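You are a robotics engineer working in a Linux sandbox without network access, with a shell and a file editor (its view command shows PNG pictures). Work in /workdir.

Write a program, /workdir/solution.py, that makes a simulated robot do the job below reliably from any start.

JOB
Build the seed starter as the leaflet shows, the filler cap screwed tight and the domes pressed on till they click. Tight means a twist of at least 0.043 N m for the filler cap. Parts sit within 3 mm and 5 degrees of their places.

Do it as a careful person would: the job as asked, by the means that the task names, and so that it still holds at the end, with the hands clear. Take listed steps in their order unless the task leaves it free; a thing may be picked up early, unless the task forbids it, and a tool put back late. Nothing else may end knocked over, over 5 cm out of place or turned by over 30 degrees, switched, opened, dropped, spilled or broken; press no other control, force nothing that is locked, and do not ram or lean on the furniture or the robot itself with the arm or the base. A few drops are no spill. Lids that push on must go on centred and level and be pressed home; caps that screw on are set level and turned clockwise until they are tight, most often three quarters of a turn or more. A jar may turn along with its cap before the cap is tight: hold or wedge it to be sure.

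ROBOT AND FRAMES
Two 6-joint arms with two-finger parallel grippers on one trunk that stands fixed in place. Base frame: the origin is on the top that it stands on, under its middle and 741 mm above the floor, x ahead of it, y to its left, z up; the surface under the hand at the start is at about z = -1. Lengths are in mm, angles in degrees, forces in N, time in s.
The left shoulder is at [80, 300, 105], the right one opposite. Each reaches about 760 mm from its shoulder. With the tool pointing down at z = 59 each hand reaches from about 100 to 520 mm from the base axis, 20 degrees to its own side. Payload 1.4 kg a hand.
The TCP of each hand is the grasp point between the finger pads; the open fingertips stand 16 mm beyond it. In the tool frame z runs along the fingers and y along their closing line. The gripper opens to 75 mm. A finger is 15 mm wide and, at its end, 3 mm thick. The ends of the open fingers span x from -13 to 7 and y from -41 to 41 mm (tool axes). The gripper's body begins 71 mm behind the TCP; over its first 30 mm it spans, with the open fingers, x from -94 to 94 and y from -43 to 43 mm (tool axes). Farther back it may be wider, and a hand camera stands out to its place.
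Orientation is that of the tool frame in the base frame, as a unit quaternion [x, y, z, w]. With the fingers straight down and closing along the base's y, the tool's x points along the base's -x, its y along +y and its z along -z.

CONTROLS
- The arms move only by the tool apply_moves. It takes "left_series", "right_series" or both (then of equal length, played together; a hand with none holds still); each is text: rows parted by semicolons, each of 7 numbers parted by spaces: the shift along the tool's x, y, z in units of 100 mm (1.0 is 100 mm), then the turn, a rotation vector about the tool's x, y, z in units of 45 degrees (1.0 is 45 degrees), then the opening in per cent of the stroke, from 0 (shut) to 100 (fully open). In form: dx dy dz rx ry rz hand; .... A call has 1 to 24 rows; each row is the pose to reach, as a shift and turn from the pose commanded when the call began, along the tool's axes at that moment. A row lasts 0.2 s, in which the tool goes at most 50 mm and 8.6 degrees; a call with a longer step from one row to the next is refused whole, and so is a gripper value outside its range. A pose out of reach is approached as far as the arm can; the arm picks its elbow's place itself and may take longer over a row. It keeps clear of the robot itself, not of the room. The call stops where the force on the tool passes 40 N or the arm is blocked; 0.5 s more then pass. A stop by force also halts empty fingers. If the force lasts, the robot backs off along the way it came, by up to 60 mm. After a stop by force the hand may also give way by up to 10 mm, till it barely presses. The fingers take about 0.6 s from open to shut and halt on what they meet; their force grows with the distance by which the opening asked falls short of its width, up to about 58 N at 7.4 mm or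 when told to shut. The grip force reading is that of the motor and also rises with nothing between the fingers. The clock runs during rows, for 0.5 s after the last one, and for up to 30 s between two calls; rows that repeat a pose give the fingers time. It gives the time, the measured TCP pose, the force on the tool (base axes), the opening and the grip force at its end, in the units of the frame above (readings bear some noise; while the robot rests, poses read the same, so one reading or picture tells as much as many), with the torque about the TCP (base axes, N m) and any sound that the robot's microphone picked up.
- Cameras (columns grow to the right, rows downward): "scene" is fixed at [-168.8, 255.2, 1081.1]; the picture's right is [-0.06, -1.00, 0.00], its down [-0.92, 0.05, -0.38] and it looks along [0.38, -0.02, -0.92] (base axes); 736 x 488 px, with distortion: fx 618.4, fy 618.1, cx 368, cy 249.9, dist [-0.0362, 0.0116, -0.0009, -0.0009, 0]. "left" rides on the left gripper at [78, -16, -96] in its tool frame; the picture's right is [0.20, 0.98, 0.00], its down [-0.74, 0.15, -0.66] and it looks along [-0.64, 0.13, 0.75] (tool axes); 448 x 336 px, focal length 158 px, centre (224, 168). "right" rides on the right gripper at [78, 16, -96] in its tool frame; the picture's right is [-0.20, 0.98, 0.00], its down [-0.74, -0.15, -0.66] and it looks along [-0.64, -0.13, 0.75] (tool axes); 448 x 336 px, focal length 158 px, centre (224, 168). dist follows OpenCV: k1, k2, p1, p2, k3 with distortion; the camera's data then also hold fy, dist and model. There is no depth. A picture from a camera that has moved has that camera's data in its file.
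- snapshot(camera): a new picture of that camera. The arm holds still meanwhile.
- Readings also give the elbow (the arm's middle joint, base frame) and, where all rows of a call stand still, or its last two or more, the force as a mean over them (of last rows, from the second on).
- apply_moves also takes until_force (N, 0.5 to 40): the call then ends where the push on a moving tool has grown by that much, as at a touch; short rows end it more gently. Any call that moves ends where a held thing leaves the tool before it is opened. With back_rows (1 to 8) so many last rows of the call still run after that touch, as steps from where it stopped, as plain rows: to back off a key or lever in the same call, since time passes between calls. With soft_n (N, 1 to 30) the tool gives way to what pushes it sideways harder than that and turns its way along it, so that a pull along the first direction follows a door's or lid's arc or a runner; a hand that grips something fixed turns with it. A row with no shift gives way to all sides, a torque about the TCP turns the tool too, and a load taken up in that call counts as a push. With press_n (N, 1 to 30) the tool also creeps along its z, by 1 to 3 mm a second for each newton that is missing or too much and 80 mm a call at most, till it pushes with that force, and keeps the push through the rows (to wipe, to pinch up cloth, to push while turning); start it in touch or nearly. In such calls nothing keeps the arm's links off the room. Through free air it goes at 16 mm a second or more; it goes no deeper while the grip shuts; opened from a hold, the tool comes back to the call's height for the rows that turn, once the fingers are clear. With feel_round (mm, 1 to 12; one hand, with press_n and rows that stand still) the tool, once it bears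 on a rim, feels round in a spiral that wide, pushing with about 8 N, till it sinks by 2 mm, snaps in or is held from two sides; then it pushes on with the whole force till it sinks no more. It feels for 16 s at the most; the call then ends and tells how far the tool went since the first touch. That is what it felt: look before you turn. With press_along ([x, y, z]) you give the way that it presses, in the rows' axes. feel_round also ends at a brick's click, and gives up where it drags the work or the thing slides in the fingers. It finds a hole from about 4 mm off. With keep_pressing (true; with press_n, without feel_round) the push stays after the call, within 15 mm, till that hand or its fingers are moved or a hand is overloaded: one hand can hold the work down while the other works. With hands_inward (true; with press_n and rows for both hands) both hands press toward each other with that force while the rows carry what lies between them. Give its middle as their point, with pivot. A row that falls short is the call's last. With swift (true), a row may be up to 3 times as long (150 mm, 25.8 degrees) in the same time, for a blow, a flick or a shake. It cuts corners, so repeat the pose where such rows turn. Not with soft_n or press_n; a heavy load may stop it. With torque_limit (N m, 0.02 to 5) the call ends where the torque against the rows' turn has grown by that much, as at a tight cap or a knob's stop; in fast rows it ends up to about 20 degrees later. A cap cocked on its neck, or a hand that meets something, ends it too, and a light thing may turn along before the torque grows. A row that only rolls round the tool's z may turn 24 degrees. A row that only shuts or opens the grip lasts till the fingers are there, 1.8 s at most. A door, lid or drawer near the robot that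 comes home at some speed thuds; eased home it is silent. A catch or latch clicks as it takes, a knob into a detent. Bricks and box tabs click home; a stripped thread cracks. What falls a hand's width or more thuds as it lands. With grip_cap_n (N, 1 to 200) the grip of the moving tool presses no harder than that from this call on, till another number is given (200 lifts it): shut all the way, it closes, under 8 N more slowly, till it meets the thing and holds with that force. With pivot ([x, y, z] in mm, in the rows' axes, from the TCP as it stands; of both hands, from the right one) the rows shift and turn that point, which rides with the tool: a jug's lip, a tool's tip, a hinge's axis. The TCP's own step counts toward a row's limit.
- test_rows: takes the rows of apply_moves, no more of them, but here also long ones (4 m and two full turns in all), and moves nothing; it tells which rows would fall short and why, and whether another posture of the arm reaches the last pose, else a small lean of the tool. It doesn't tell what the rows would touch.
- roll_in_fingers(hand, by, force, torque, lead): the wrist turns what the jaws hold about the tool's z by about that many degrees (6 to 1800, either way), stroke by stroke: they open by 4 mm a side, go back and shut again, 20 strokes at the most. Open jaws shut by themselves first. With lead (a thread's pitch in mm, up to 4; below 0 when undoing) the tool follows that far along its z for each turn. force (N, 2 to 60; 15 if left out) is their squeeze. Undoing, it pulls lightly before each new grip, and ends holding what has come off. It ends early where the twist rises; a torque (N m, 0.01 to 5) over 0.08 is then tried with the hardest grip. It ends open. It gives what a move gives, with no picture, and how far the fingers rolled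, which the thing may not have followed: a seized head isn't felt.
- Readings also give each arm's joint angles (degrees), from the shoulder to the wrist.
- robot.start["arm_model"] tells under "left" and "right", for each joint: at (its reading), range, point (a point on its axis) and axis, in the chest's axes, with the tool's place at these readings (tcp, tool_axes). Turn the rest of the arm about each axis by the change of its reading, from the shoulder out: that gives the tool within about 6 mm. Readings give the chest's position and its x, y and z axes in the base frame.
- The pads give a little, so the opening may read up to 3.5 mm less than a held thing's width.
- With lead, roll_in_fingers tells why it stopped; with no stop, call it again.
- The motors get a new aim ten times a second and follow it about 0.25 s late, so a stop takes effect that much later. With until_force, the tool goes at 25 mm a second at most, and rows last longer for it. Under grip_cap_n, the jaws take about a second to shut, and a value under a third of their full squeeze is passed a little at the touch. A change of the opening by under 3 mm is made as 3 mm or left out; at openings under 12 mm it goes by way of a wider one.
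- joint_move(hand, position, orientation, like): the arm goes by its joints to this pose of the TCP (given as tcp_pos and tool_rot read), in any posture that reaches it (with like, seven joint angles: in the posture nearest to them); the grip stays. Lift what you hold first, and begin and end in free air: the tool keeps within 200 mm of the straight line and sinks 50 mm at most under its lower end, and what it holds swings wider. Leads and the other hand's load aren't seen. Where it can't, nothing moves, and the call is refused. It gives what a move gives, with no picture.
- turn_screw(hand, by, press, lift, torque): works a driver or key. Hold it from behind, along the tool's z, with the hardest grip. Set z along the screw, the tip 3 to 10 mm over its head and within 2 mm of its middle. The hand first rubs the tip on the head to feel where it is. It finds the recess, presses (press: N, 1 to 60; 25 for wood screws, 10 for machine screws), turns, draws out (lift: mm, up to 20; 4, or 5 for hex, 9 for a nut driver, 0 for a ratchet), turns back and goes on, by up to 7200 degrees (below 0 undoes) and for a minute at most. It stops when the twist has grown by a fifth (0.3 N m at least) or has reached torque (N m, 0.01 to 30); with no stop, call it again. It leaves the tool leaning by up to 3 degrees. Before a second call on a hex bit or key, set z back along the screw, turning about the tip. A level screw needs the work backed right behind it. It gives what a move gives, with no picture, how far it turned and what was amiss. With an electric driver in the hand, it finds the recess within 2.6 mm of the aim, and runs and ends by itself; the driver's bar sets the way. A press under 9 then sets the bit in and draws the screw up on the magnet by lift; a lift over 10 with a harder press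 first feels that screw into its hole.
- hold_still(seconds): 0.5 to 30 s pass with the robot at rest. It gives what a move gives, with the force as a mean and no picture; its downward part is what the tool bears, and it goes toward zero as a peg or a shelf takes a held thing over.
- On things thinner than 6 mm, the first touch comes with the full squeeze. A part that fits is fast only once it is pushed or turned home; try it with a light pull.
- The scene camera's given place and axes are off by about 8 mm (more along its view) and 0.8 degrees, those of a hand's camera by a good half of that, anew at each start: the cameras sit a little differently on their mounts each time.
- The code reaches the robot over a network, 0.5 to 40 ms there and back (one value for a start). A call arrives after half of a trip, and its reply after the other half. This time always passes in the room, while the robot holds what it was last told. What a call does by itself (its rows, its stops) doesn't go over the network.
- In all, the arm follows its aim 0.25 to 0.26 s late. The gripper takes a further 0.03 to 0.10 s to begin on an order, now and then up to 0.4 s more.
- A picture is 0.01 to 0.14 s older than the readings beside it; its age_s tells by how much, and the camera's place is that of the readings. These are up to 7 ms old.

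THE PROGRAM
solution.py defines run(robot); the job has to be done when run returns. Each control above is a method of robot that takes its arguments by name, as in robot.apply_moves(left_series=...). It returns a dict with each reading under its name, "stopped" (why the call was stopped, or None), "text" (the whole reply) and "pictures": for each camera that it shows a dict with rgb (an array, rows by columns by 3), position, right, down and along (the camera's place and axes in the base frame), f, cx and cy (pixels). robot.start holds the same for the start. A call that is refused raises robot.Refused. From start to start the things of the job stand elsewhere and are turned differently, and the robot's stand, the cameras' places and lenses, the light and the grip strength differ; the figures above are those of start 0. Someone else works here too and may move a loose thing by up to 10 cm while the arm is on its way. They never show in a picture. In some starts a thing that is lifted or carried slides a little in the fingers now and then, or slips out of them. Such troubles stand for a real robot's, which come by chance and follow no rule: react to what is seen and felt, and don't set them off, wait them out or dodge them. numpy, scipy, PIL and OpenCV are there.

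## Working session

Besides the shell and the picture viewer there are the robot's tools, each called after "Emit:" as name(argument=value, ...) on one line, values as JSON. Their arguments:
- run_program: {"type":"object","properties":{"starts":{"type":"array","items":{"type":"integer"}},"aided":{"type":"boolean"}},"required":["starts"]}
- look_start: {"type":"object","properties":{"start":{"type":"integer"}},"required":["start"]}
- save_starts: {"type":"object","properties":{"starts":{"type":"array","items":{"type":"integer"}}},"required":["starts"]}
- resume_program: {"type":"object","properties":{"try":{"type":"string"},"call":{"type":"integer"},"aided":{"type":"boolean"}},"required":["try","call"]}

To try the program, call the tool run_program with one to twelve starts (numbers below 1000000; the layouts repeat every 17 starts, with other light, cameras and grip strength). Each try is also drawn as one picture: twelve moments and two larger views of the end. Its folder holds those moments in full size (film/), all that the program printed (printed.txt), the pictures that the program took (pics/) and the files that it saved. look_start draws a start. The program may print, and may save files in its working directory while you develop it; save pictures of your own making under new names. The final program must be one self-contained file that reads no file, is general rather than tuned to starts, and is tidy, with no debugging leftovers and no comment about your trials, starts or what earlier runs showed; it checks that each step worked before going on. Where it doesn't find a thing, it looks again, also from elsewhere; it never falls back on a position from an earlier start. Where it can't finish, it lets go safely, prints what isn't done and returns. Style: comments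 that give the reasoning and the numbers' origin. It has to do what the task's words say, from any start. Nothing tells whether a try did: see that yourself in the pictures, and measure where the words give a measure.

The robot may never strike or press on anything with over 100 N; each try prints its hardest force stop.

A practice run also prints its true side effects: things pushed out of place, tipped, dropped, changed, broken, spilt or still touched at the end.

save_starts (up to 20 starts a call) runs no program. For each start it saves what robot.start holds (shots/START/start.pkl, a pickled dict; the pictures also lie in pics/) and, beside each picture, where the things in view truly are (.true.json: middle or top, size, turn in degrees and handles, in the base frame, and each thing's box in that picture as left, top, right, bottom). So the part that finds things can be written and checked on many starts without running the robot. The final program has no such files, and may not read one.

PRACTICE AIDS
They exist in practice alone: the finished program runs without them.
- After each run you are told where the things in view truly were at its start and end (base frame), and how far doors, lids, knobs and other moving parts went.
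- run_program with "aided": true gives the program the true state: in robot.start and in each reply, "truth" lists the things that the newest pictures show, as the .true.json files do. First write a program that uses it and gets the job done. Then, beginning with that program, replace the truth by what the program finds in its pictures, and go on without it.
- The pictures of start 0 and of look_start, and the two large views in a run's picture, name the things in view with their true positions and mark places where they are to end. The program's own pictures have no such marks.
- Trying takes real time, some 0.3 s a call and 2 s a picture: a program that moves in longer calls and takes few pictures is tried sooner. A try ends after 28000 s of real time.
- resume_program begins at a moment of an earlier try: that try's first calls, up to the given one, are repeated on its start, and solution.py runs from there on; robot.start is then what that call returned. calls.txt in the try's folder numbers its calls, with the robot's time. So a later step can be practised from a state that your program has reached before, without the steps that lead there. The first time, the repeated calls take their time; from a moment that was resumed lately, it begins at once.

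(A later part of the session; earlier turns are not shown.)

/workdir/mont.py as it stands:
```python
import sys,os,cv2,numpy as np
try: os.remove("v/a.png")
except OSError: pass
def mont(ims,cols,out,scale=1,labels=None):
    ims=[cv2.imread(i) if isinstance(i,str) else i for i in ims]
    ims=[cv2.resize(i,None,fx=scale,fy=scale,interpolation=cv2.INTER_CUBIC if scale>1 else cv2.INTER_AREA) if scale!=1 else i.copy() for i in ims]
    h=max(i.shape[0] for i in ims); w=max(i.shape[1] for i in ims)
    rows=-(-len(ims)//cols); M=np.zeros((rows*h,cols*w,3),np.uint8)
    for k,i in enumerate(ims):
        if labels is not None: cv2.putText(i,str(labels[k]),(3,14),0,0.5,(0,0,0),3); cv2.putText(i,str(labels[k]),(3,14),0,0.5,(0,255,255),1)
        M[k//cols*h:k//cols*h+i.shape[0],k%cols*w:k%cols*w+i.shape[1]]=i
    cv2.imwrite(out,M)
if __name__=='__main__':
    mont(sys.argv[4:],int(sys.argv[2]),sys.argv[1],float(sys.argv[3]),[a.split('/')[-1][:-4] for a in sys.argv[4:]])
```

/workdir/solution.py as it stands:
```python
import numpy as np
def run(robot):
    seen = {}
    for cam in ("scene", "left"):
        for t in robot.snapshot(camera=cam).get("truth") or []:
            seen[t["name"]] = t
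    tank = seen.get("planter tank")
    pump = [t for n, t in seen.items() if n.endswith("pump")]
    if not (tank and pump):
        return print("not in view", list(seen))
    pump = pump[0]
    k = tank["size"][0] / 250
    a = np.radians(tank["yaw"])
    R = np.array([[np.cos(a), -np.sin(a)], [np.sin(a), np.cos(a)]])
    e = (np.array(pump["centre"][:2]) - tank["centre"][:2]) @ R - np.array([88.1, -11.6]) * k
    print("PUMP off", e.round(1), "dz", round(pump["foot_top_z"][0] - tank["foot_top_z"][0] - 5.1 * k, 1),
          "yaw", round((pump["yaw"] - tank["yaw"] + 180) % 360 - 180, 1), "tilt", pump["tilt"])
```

Emit:
resume_program(try="056_start94", call=51, aided=true)

```text
start 94: the program ran to its end; ended at 93 s after 2 calls; force stops 0; side effects: none; picture: runs/065_start94/film.png
truly, at the start (base frame, mm): mini pump middle [192.0, 511.0, 35.0], turned -89.0 degrees; pod deck middle [205.0, 334.0, 20.0], turned -89.0 degrees; yellow pod basket middle [196.0, 162.0, 33.0], turned -89.0 degrees; peat pellet middle [285.0, 163.0, 33.0], turned -89.0 degrees; purple pod basket middle [197.0, 100.0, 33.0], turned -89.0 degrees; peat pellet middle [286.0, 101.0, 33.0], turned -89.0 degrees; orange pod basket middle [198.0, 39.0, 33.0], turned -89.0 degrees; peat pellet middle [287.0, 40.0, 33.0], turned -89.0 degrees; lamp mast middle [378.0, 513.0, 99.0], turned -89.0 degrees; lamp head middle [284.0, 599.0, 19.0], turned -179.0 degrees; filler cap middle [275.0, 512.0, 12.0], turned -89.0 degrees; pod dome middle [373.0, 164.0, 20.0], turned -89.0 degrees; pod dome middle [374.0, 103.0, 20.0], turned -89.0 degrees; pod dome middle [375.0, 41.0, 20.0], turned -89.0 degrees; planter tank middle [349.0, 336.0, 40.0], turned -89.0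 degrees; seed starter leaflet middle [547.0, 344.0, 130.0], turned -88.0 degrees
truly, at the end (base frame, mm): mini pump middle [339.0, 254.0, 41.0], turned -89.0 degrees; pod deck middle [205.0, 334.0, 20.0], turned -89.0 degrees; yellow pod basket middle [196.0, 162.0, 33.0], turned -89.0 degrees; peat pellet middle [285.0, 163.0, 33.0], turned -89.0 degrees; purple pod basket middle [197.0, 100.0, 33.0], turned -89.0 degrees; peat pellet middle [286.0, 101.0, 33.0], turned -89.0 degrees; orange pod basket middle [198.0, 39.0, 33.0], turned -89.0 degrees; peat pellet middle [287.0, 40.0, 33.0], turned -89.0 degrees; lamp mast middle [378.0, 513.0, 99.0], turned -89.0 degrees; lamp head middle [284.0, 599.0, 19.0], turned -179.0 degrees; filler cap middle [275.0, 512.0, 12.0], turned -89.0 degrees; pod dome middle [373.0, 164.0, 20.0], turned -89.0 degrees; pod dome middle [374.0, 103.0, 20.0], turned -89.0 degrees; pod dome middle [375.0, 41.0, 20.0], turned -89.0 degrees; planter tank middle [349.0, 336.0, 40.0], turned -89.0 degrees; potting board middle [287.0, 335.0, 21.0], turned -89.0 degrees
PUMP off [-0.3 -0.6] dz 1.2 yaw 0.0 tilt 0
```

Emit:
resume_program(try="056_start95", call=46, aided=true)

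```text
start 95: the program ran to its end; ended at 84 s after 2 calls; force stops 0; side effects: none; picture: runs/066_start95/film.png
truly, at the start (base frame, mm): mini pump middle [188.0, 510.0, 31.0], turned -90.0 degrees; pod deck middle [198.0, 333.0, 16.0], turned -90.0 degrees; yellow pod basket middle [186.0, 161.0, 28.0], turned -90.0 degrees; peat pellet middle [275.0, 160.0, 28.0], turned -90.0 degrees; purple pod basket middle [186.0, 99.0, 28.0], turned -90.0 degrees; peat pellet middle [275.0, 99.0, 28.0], turned -90.0 degrees; orange pod basket middle [186.0, 38.0, 28.0], turned -90.0 degrees; peat pellet middle [274.0, 37.0, 28.0], turned -90.0 degrees; lamp mast middle [375.0, 510.0, 94.0], turned -90.0 degrees; lamp head middle [282.0, 597.0, 14.0], turned 180.0 degrees; filler cap middle [272.0, 510.0, 8.0], turned -90.0 degrees; pod dome middle [364.0, 160.0, 15.0], turned -90.0 degrees; pod dome middle [363.0, 98.0, 15.0], turned -90.0 degrees; pod dome middle [363.0, 37.0, 15.0], turned -90.0 degrees; planter tank middle [343.0, 333.0, 36.0], turned -90.0 degrees; seed starter leaflet middle [546.0, 336.0, 125.0], turned -90.0 degrees
truly, at the end (base frame, mm): mini pump middle [331.0, 251.0, 36.0], turned -90.0 degrees; pod deck middle [198.0, 333.0, 16.0], turned -90.0 degrees; yellow pod basket middle [186.0, 161.0, 28.0], turned -90.0 degrees; peat pellet middle [275.0, 160.0, 28.0], turned -90.0 degrees; purple pod basket middle [186.0, 99.0, 28.0], turned -90.0 degrees; peat pellet middle [275.0, 99.0, 28.0], turned -90.0 degrees; orange pod basket middle [186.0, 38.0, 28.0], turned -90.0 degrees; peat pellet middle [274.0, 37.0, 28.0], turned -90.0 degrees; lamp mast middle [375.0, 510.0, 94.0], turned -90.0 degrees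; lamp head middle [282.0, 597.0, 14.0], turned 180.0 degrees; filler cap middle [272.0, 510.0, 8.0], turned -90.0 degrees; pod dome middle [364.0, 160.0, 15.0], turned -90.0 degrees; pod dome middle [363.0, 98.0, 15.0], turned -90.0 degrees; pod dome middle [363.0, 37.0, 15.0], turned -90.0 degrees; planter tank middle [343.0, 333.0, 36.0], turned -90.0 degrees; guest tray leaflet middle [546.0, -219.0, 125.0], turned -90.0 degrees
PUMP off [-0.1 -1.2] dz 0.2 yaw 0.0 tilt 0
```

Emit:
resume_program(try="056_start87", call=45, aided=true)

```text
start 87: the program ran to its end; ended at 82 s after 2 calls; force stops 0; side effects: none; picture: runs/067_start87/film.png
truly, at the start (base frame, mm): mini pump middle [179.0, 608.0, 35.0], turned -86.0 degrees; pod deck middle [205.0, 419.0, 19.0], turned -86.0 degrees; yellow pod basket middle [207.0, 234.0, 32.0], turned -86.0 degrees; peat pellet middle [302.0, 241.0, 32.0], turned -86.0 degrees; peat pellet middle [307.0, 175.0, 32.0], turned -86.0 degrees; orange pod basket middle [217.0, 102.0, 32.0], turned -86.0 degrees; peat pellet middle [312.0, 109.0, 32.0], turned -86.0 degrees; lamp mast middle [379.0, 623.0, 103.0], turned -86.0 degrees; lamp head middle [272.0, 708.0, 17.0], turned -176.0 degrees; filler cap middle [269.0, 615.0, 10.0], turned -86.0 degrees; pod dome middle [397.0, 248.0, 18.0], turned -86.0 degrees; pod dome middle [401.0, 182.0, 18.0], turned -86.0 degrees; pod dome middle [406.0, 116.0, 18.0], turned -86.0 degrees; planter tank middle [360.0, 431.0, 40.0], turned -86.0 degrees; potting board middle [293.0, 426.0, 19.0], turned -86.0 degrees; seed starter leaflet middle [562.0, 446.0, 126.0], turned -86.0 degrees
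truly, at the end (base frame, mm): mini pump middle [354.0, 342.0, 41.0], turned -86.0 degrees; pod deck middle [205.0, 419.0, 19.0], turned -86.0 degrees; yellow pod basket middle [207.0, 234.0, 32.0], turned -86.0 degrees; peat pellet middle [302.0, 241.0, 32.0], turned -86.0 degrees; purple pod basket middle [212.0, 168.0, 32.0], turned -86.0 degrees; peat pellet middle [307.0, 175.0, 32.0], turned -86.0 degrees; peat pellet middle [312.0, 109.0, 32.0], turned -86.0 degrees; lamp mast middle [379.0, 623.0, 103.0], turned -86.0 degrees; lamp head middle [272.0, 708.0, 17.0], turned -176.0 degrees; filler cap middle [269.0, 615.0, 10.0], turned -86.0 degrees; pod dome middle [397.0, 248.0, 18.0], turned -86.0 degrees; pod dome middle [401.0, 182.0, 18.0], turned -86.0 degrees; pod dome middle [406.0, 116.0, 18.0], turned -86.0 degrees; planter tank middle [360.0, 431.0, 40.0], turned -86.0 degrees; potting board middle [293.0, 426.0, 19.0], turned -86.0 degrees; seed starter leaflet middle [562.0, 446.0, 126.0], turned -86.0 degrees
PUMP off [ 0.3 -0.6] dz 0.9 yaw 0.0 tilt 0
```

Emit:
resume_program(try="056_start89", call=36, aided=true)

```text
start 89: the program ran to its end; ended at 66 s after 2 calls; force stops 0; side effects: none; picture: runs/068_start89/film.png
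truly, at the start (base frame, mm): mini pump middle [256.0, 523.0, 35.0], turned -96.0 degrees; pod deck middle [247.0, 333.0, 19.0], turned -96.0 degrees; yellow pod basket middle [215.0, 152.0, 33.0], turned -96.0 degrees; peat pellet middle [309.0, 142.0, 32.0], turned -96.0 degrees; peat pellet middle [302.0, 76.0, 32.0], turned -96.0 degrees; orange pod basket middle [201.0, 21.0, 33.0], turned -96.0 degrees; peat pellet middle [295.0, 11.0, 32.0], turned -96.0 degrees; lamp mast middle [453.0, 501.0, 103.0], turned -96.0 degrees; lamp head middle [365.0, 604.0, 17.0], turned 174.0 degrees; filler cap middle [345.0, 513.0, 11.0], turned -96.0 degrees; pod dome middle [403.0, 131.0, 19.0], turned -96.0 degrees; pod dome middle [396.0, 66.0, 19.0], turned -96.0 degrees; pod dome middle [389.0, 1.0, 19.0], turned -96.0 degrees; planter tank middle [400.0, 317.0, 41.0], turned -96.0 degrees; potting board middle [334.0, 324.0, 20.0], turned -96.0 degrees; guest tray leaflet middle [541.0, -252.0, 127.0], turned -96.0 degrees
truly, at the end (base frame, mm): mini pump middle [378.0, 231.0, 41.0], turned -96.0 degrees; pod deck middle [247.0, 333.0, 19.0], turned -96.0 degrees; yellow pod basket middle [215.0, 152.0, 33.0], turned -96.0 degrees; peat pellet middle [309.0, 142.0, 32.0], turned -96.0 degrees; purple pod basket middle [208.0, 87.0, 33.0], turned -96.0 degrees; peat pellet middle [302.0, 76.0, 32.0], turned -96.0 degrees; peat pellet middle [295.0, 11.0, 32.0], turned -96.0 degrees; lamp mast middle [453.0, 501.0, 103.0], turned -96.0 degrees; lamp head middle [365.0, 604.0, 17.0], turned 174.0 degrees; filler cap middle [345.0, 513.0, 11.0], turned -96.0 degrees; pod dome middle [403.0, 131.0, 19.0], turned -96.0 degrees; pod dome middle [396.0, 66.0,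 19.0], turned -96.0 degrees; pod dome middle [389.0, 1.0, 19.0], turned -96.0 degrees; planter tank middle [400.0, 317.0, 41.0], turned -96.0 degrees; potting board middle [334.0, 324.0, 20.0], turned -96.0 degrees; guest tray leaflet middle [541.0, -252.0, 127.0], turned -96.0 degrees
PUMP off [ 0.1 -1.3] dz 0.9 yaw 0.0 tilt 0
```

```bash
cd /workdir && cp src_v56/final.txt solution.py && for s in 87 88 89 90 91 92 93 94 95 96; do cmp solution.py runs/056_start$s/solution.py && echo "$s same file: $(tr '\n' '|' < runs/056_start$s/printed.txt)"; done; python -m py_compile solution.py && wc -l solution.py; grep -n "truth\|open(\|pickle\|imwrite\|np.load\|np.save" solution.py; sed -n 1,28p solution.py; ls runs/056_start96/film
python - <<'EOF'
import cv2,glob,numpy as np
from mont import mont
ims=[];lab=[]
for s in range(87,97):
    F=sorted(glob.glob(f'runs/056_start{s}/pics/*_left.png'),key=lambda f:int(f.split('/')[-1].split('_')[0]))
    film=cv2.imread(f'runs/056_start{s}/film.png')[400:600,985:1252]
    ims+= [np.ascontiguousarray(cv2.imread(F[-1])[::-1,::-1]), cv2.resize(film,(448,336),interpolation=cv2.INTER_CUBIC)]; lab+=[s,s]
mont(ims,4,'v/end56.png',0.85,lab)
EOF
```

```text
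87 same file: The seed starter is built.|
88 same file: The seed starter is built.|
89 same file: The seed starter is built.|
90 same file: The seed starter is built.|
91 same file: The seed starter is built.|
92 same file: mast: the mast does not come to rest at its depth|The seed starter is built.|
93 same file: The seed starter is built.|
94 same file: The seed starter is built.|
95 same file: The seed starter is built.|
96 same file: pump: it has slipped from the fingers|lamp: it has slipped from the fingers|The seed starter is built.|
2107 solution.py
"""Builds the seed starter in the leaflet's order: pump, deck, filler cap, baskets, pellets, domes, mast, lamp head.

The fits leave under a millimetre of play, while the arm's readings are off by
several millimetres and degrees. So the left arm works by its hand camera: the
kit's shapes and the fingers are matched with every picture, and one estimate
keeps the parts' poses and the arm's errors in the same axes (World). The soft
joints are steered one by one, with their friction allowed for (Arm, Mover).
Each step is checked by depth, twist or click and by a last look; if it has
failed, the part is sought and taken anew from where it lies (Handler, Builder).
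"""

from collections import namedtuple
from itertools import product
from operator import itemgetter

import cv2
import numpy as np
from scipy.linalg import block_diag
from scipy.ndimage import gaussian_filter, maximum_filter1d
from scipy.spatial.transform import Rotation

# ---------------------------------------------------------------- poses
# A pose is a 4 x 4 matrix. Lengths are in mm; angles are in degrees wherever
# they are written as numbers, and in radians inside rotation vectors.

X, Y, Z = np.eye(3)
first_item = itemgetter(0)

00_0s.png
01_47s.png
02_75s.png
03_117s.png
04_165s.png
05_235s.png
06_293s.png
07_411s.png
08_571s.png
09_746s.png
10_833s.png
11_940s.png
```

View /workdir/v/end56.png

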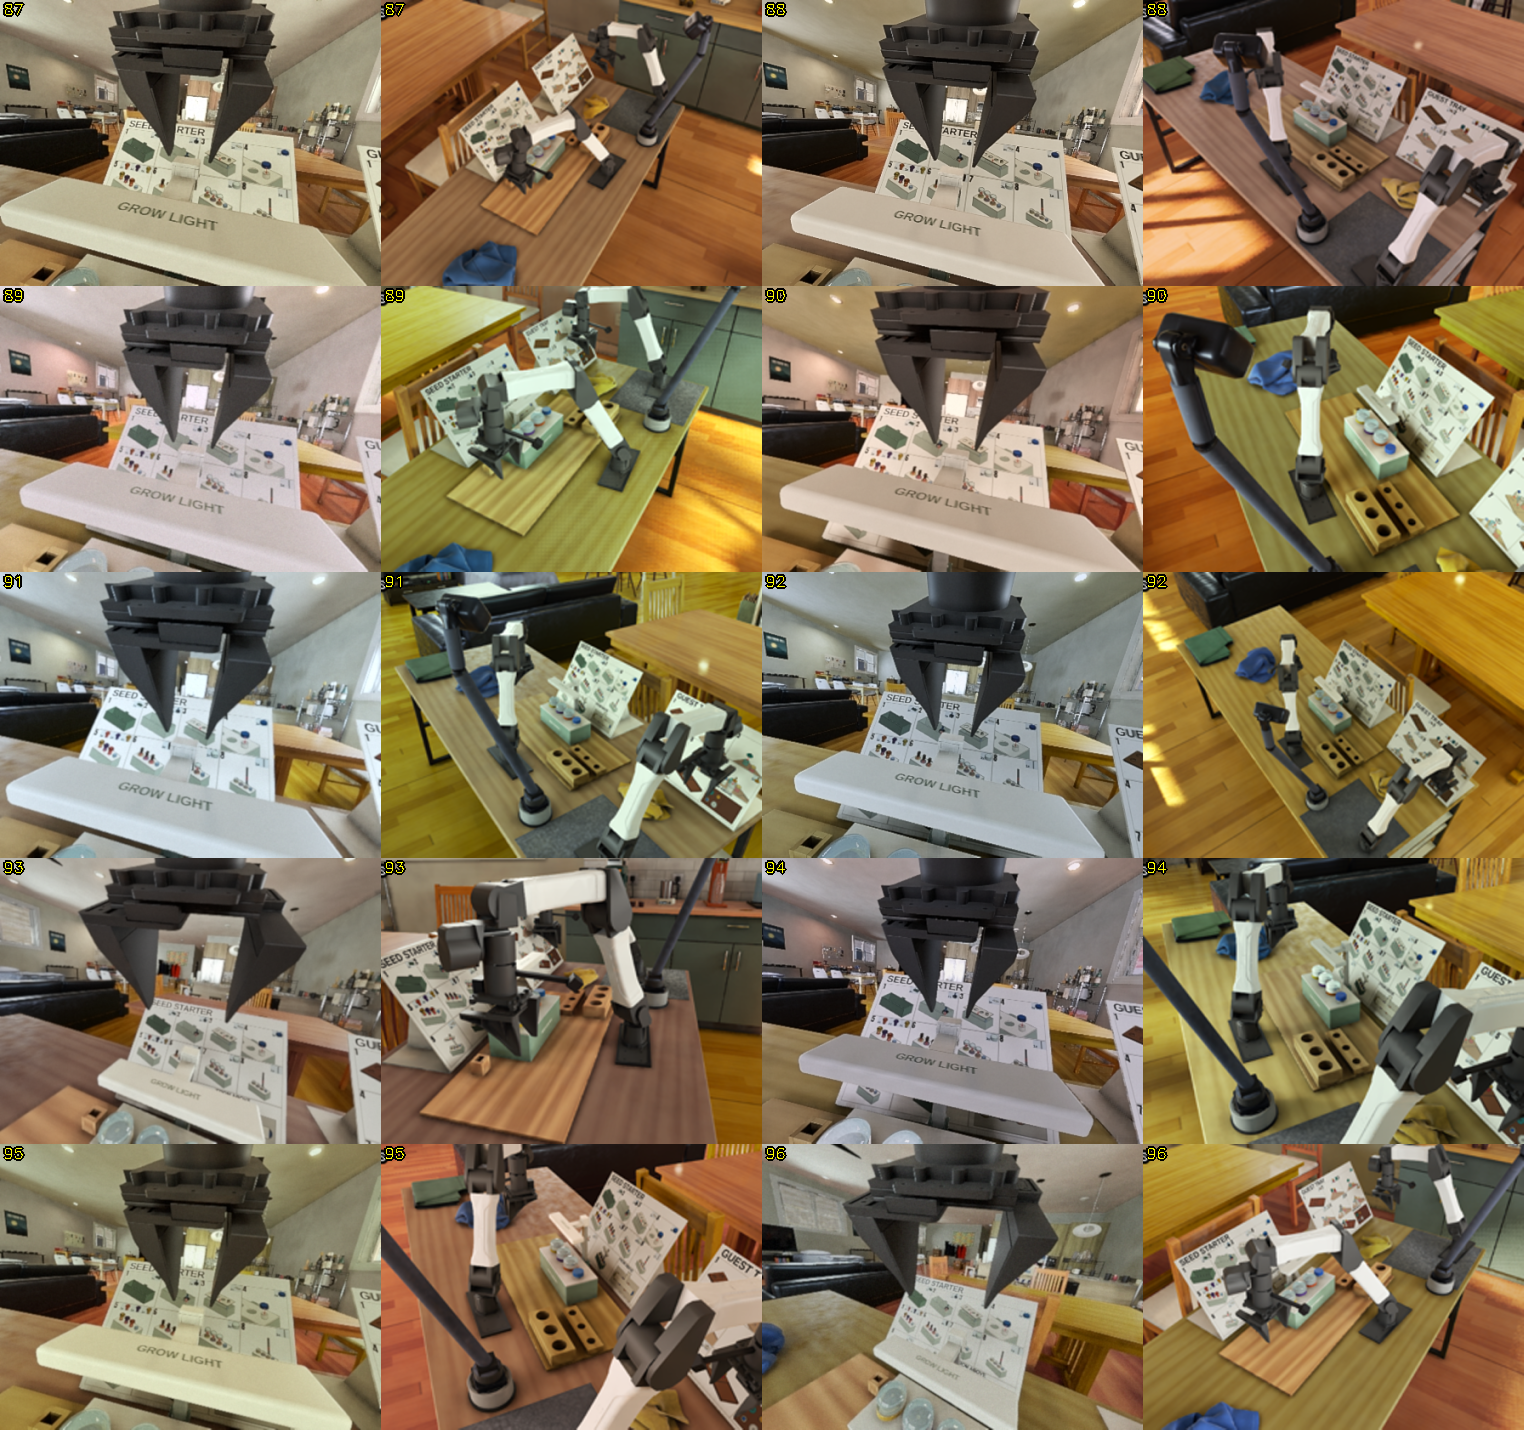

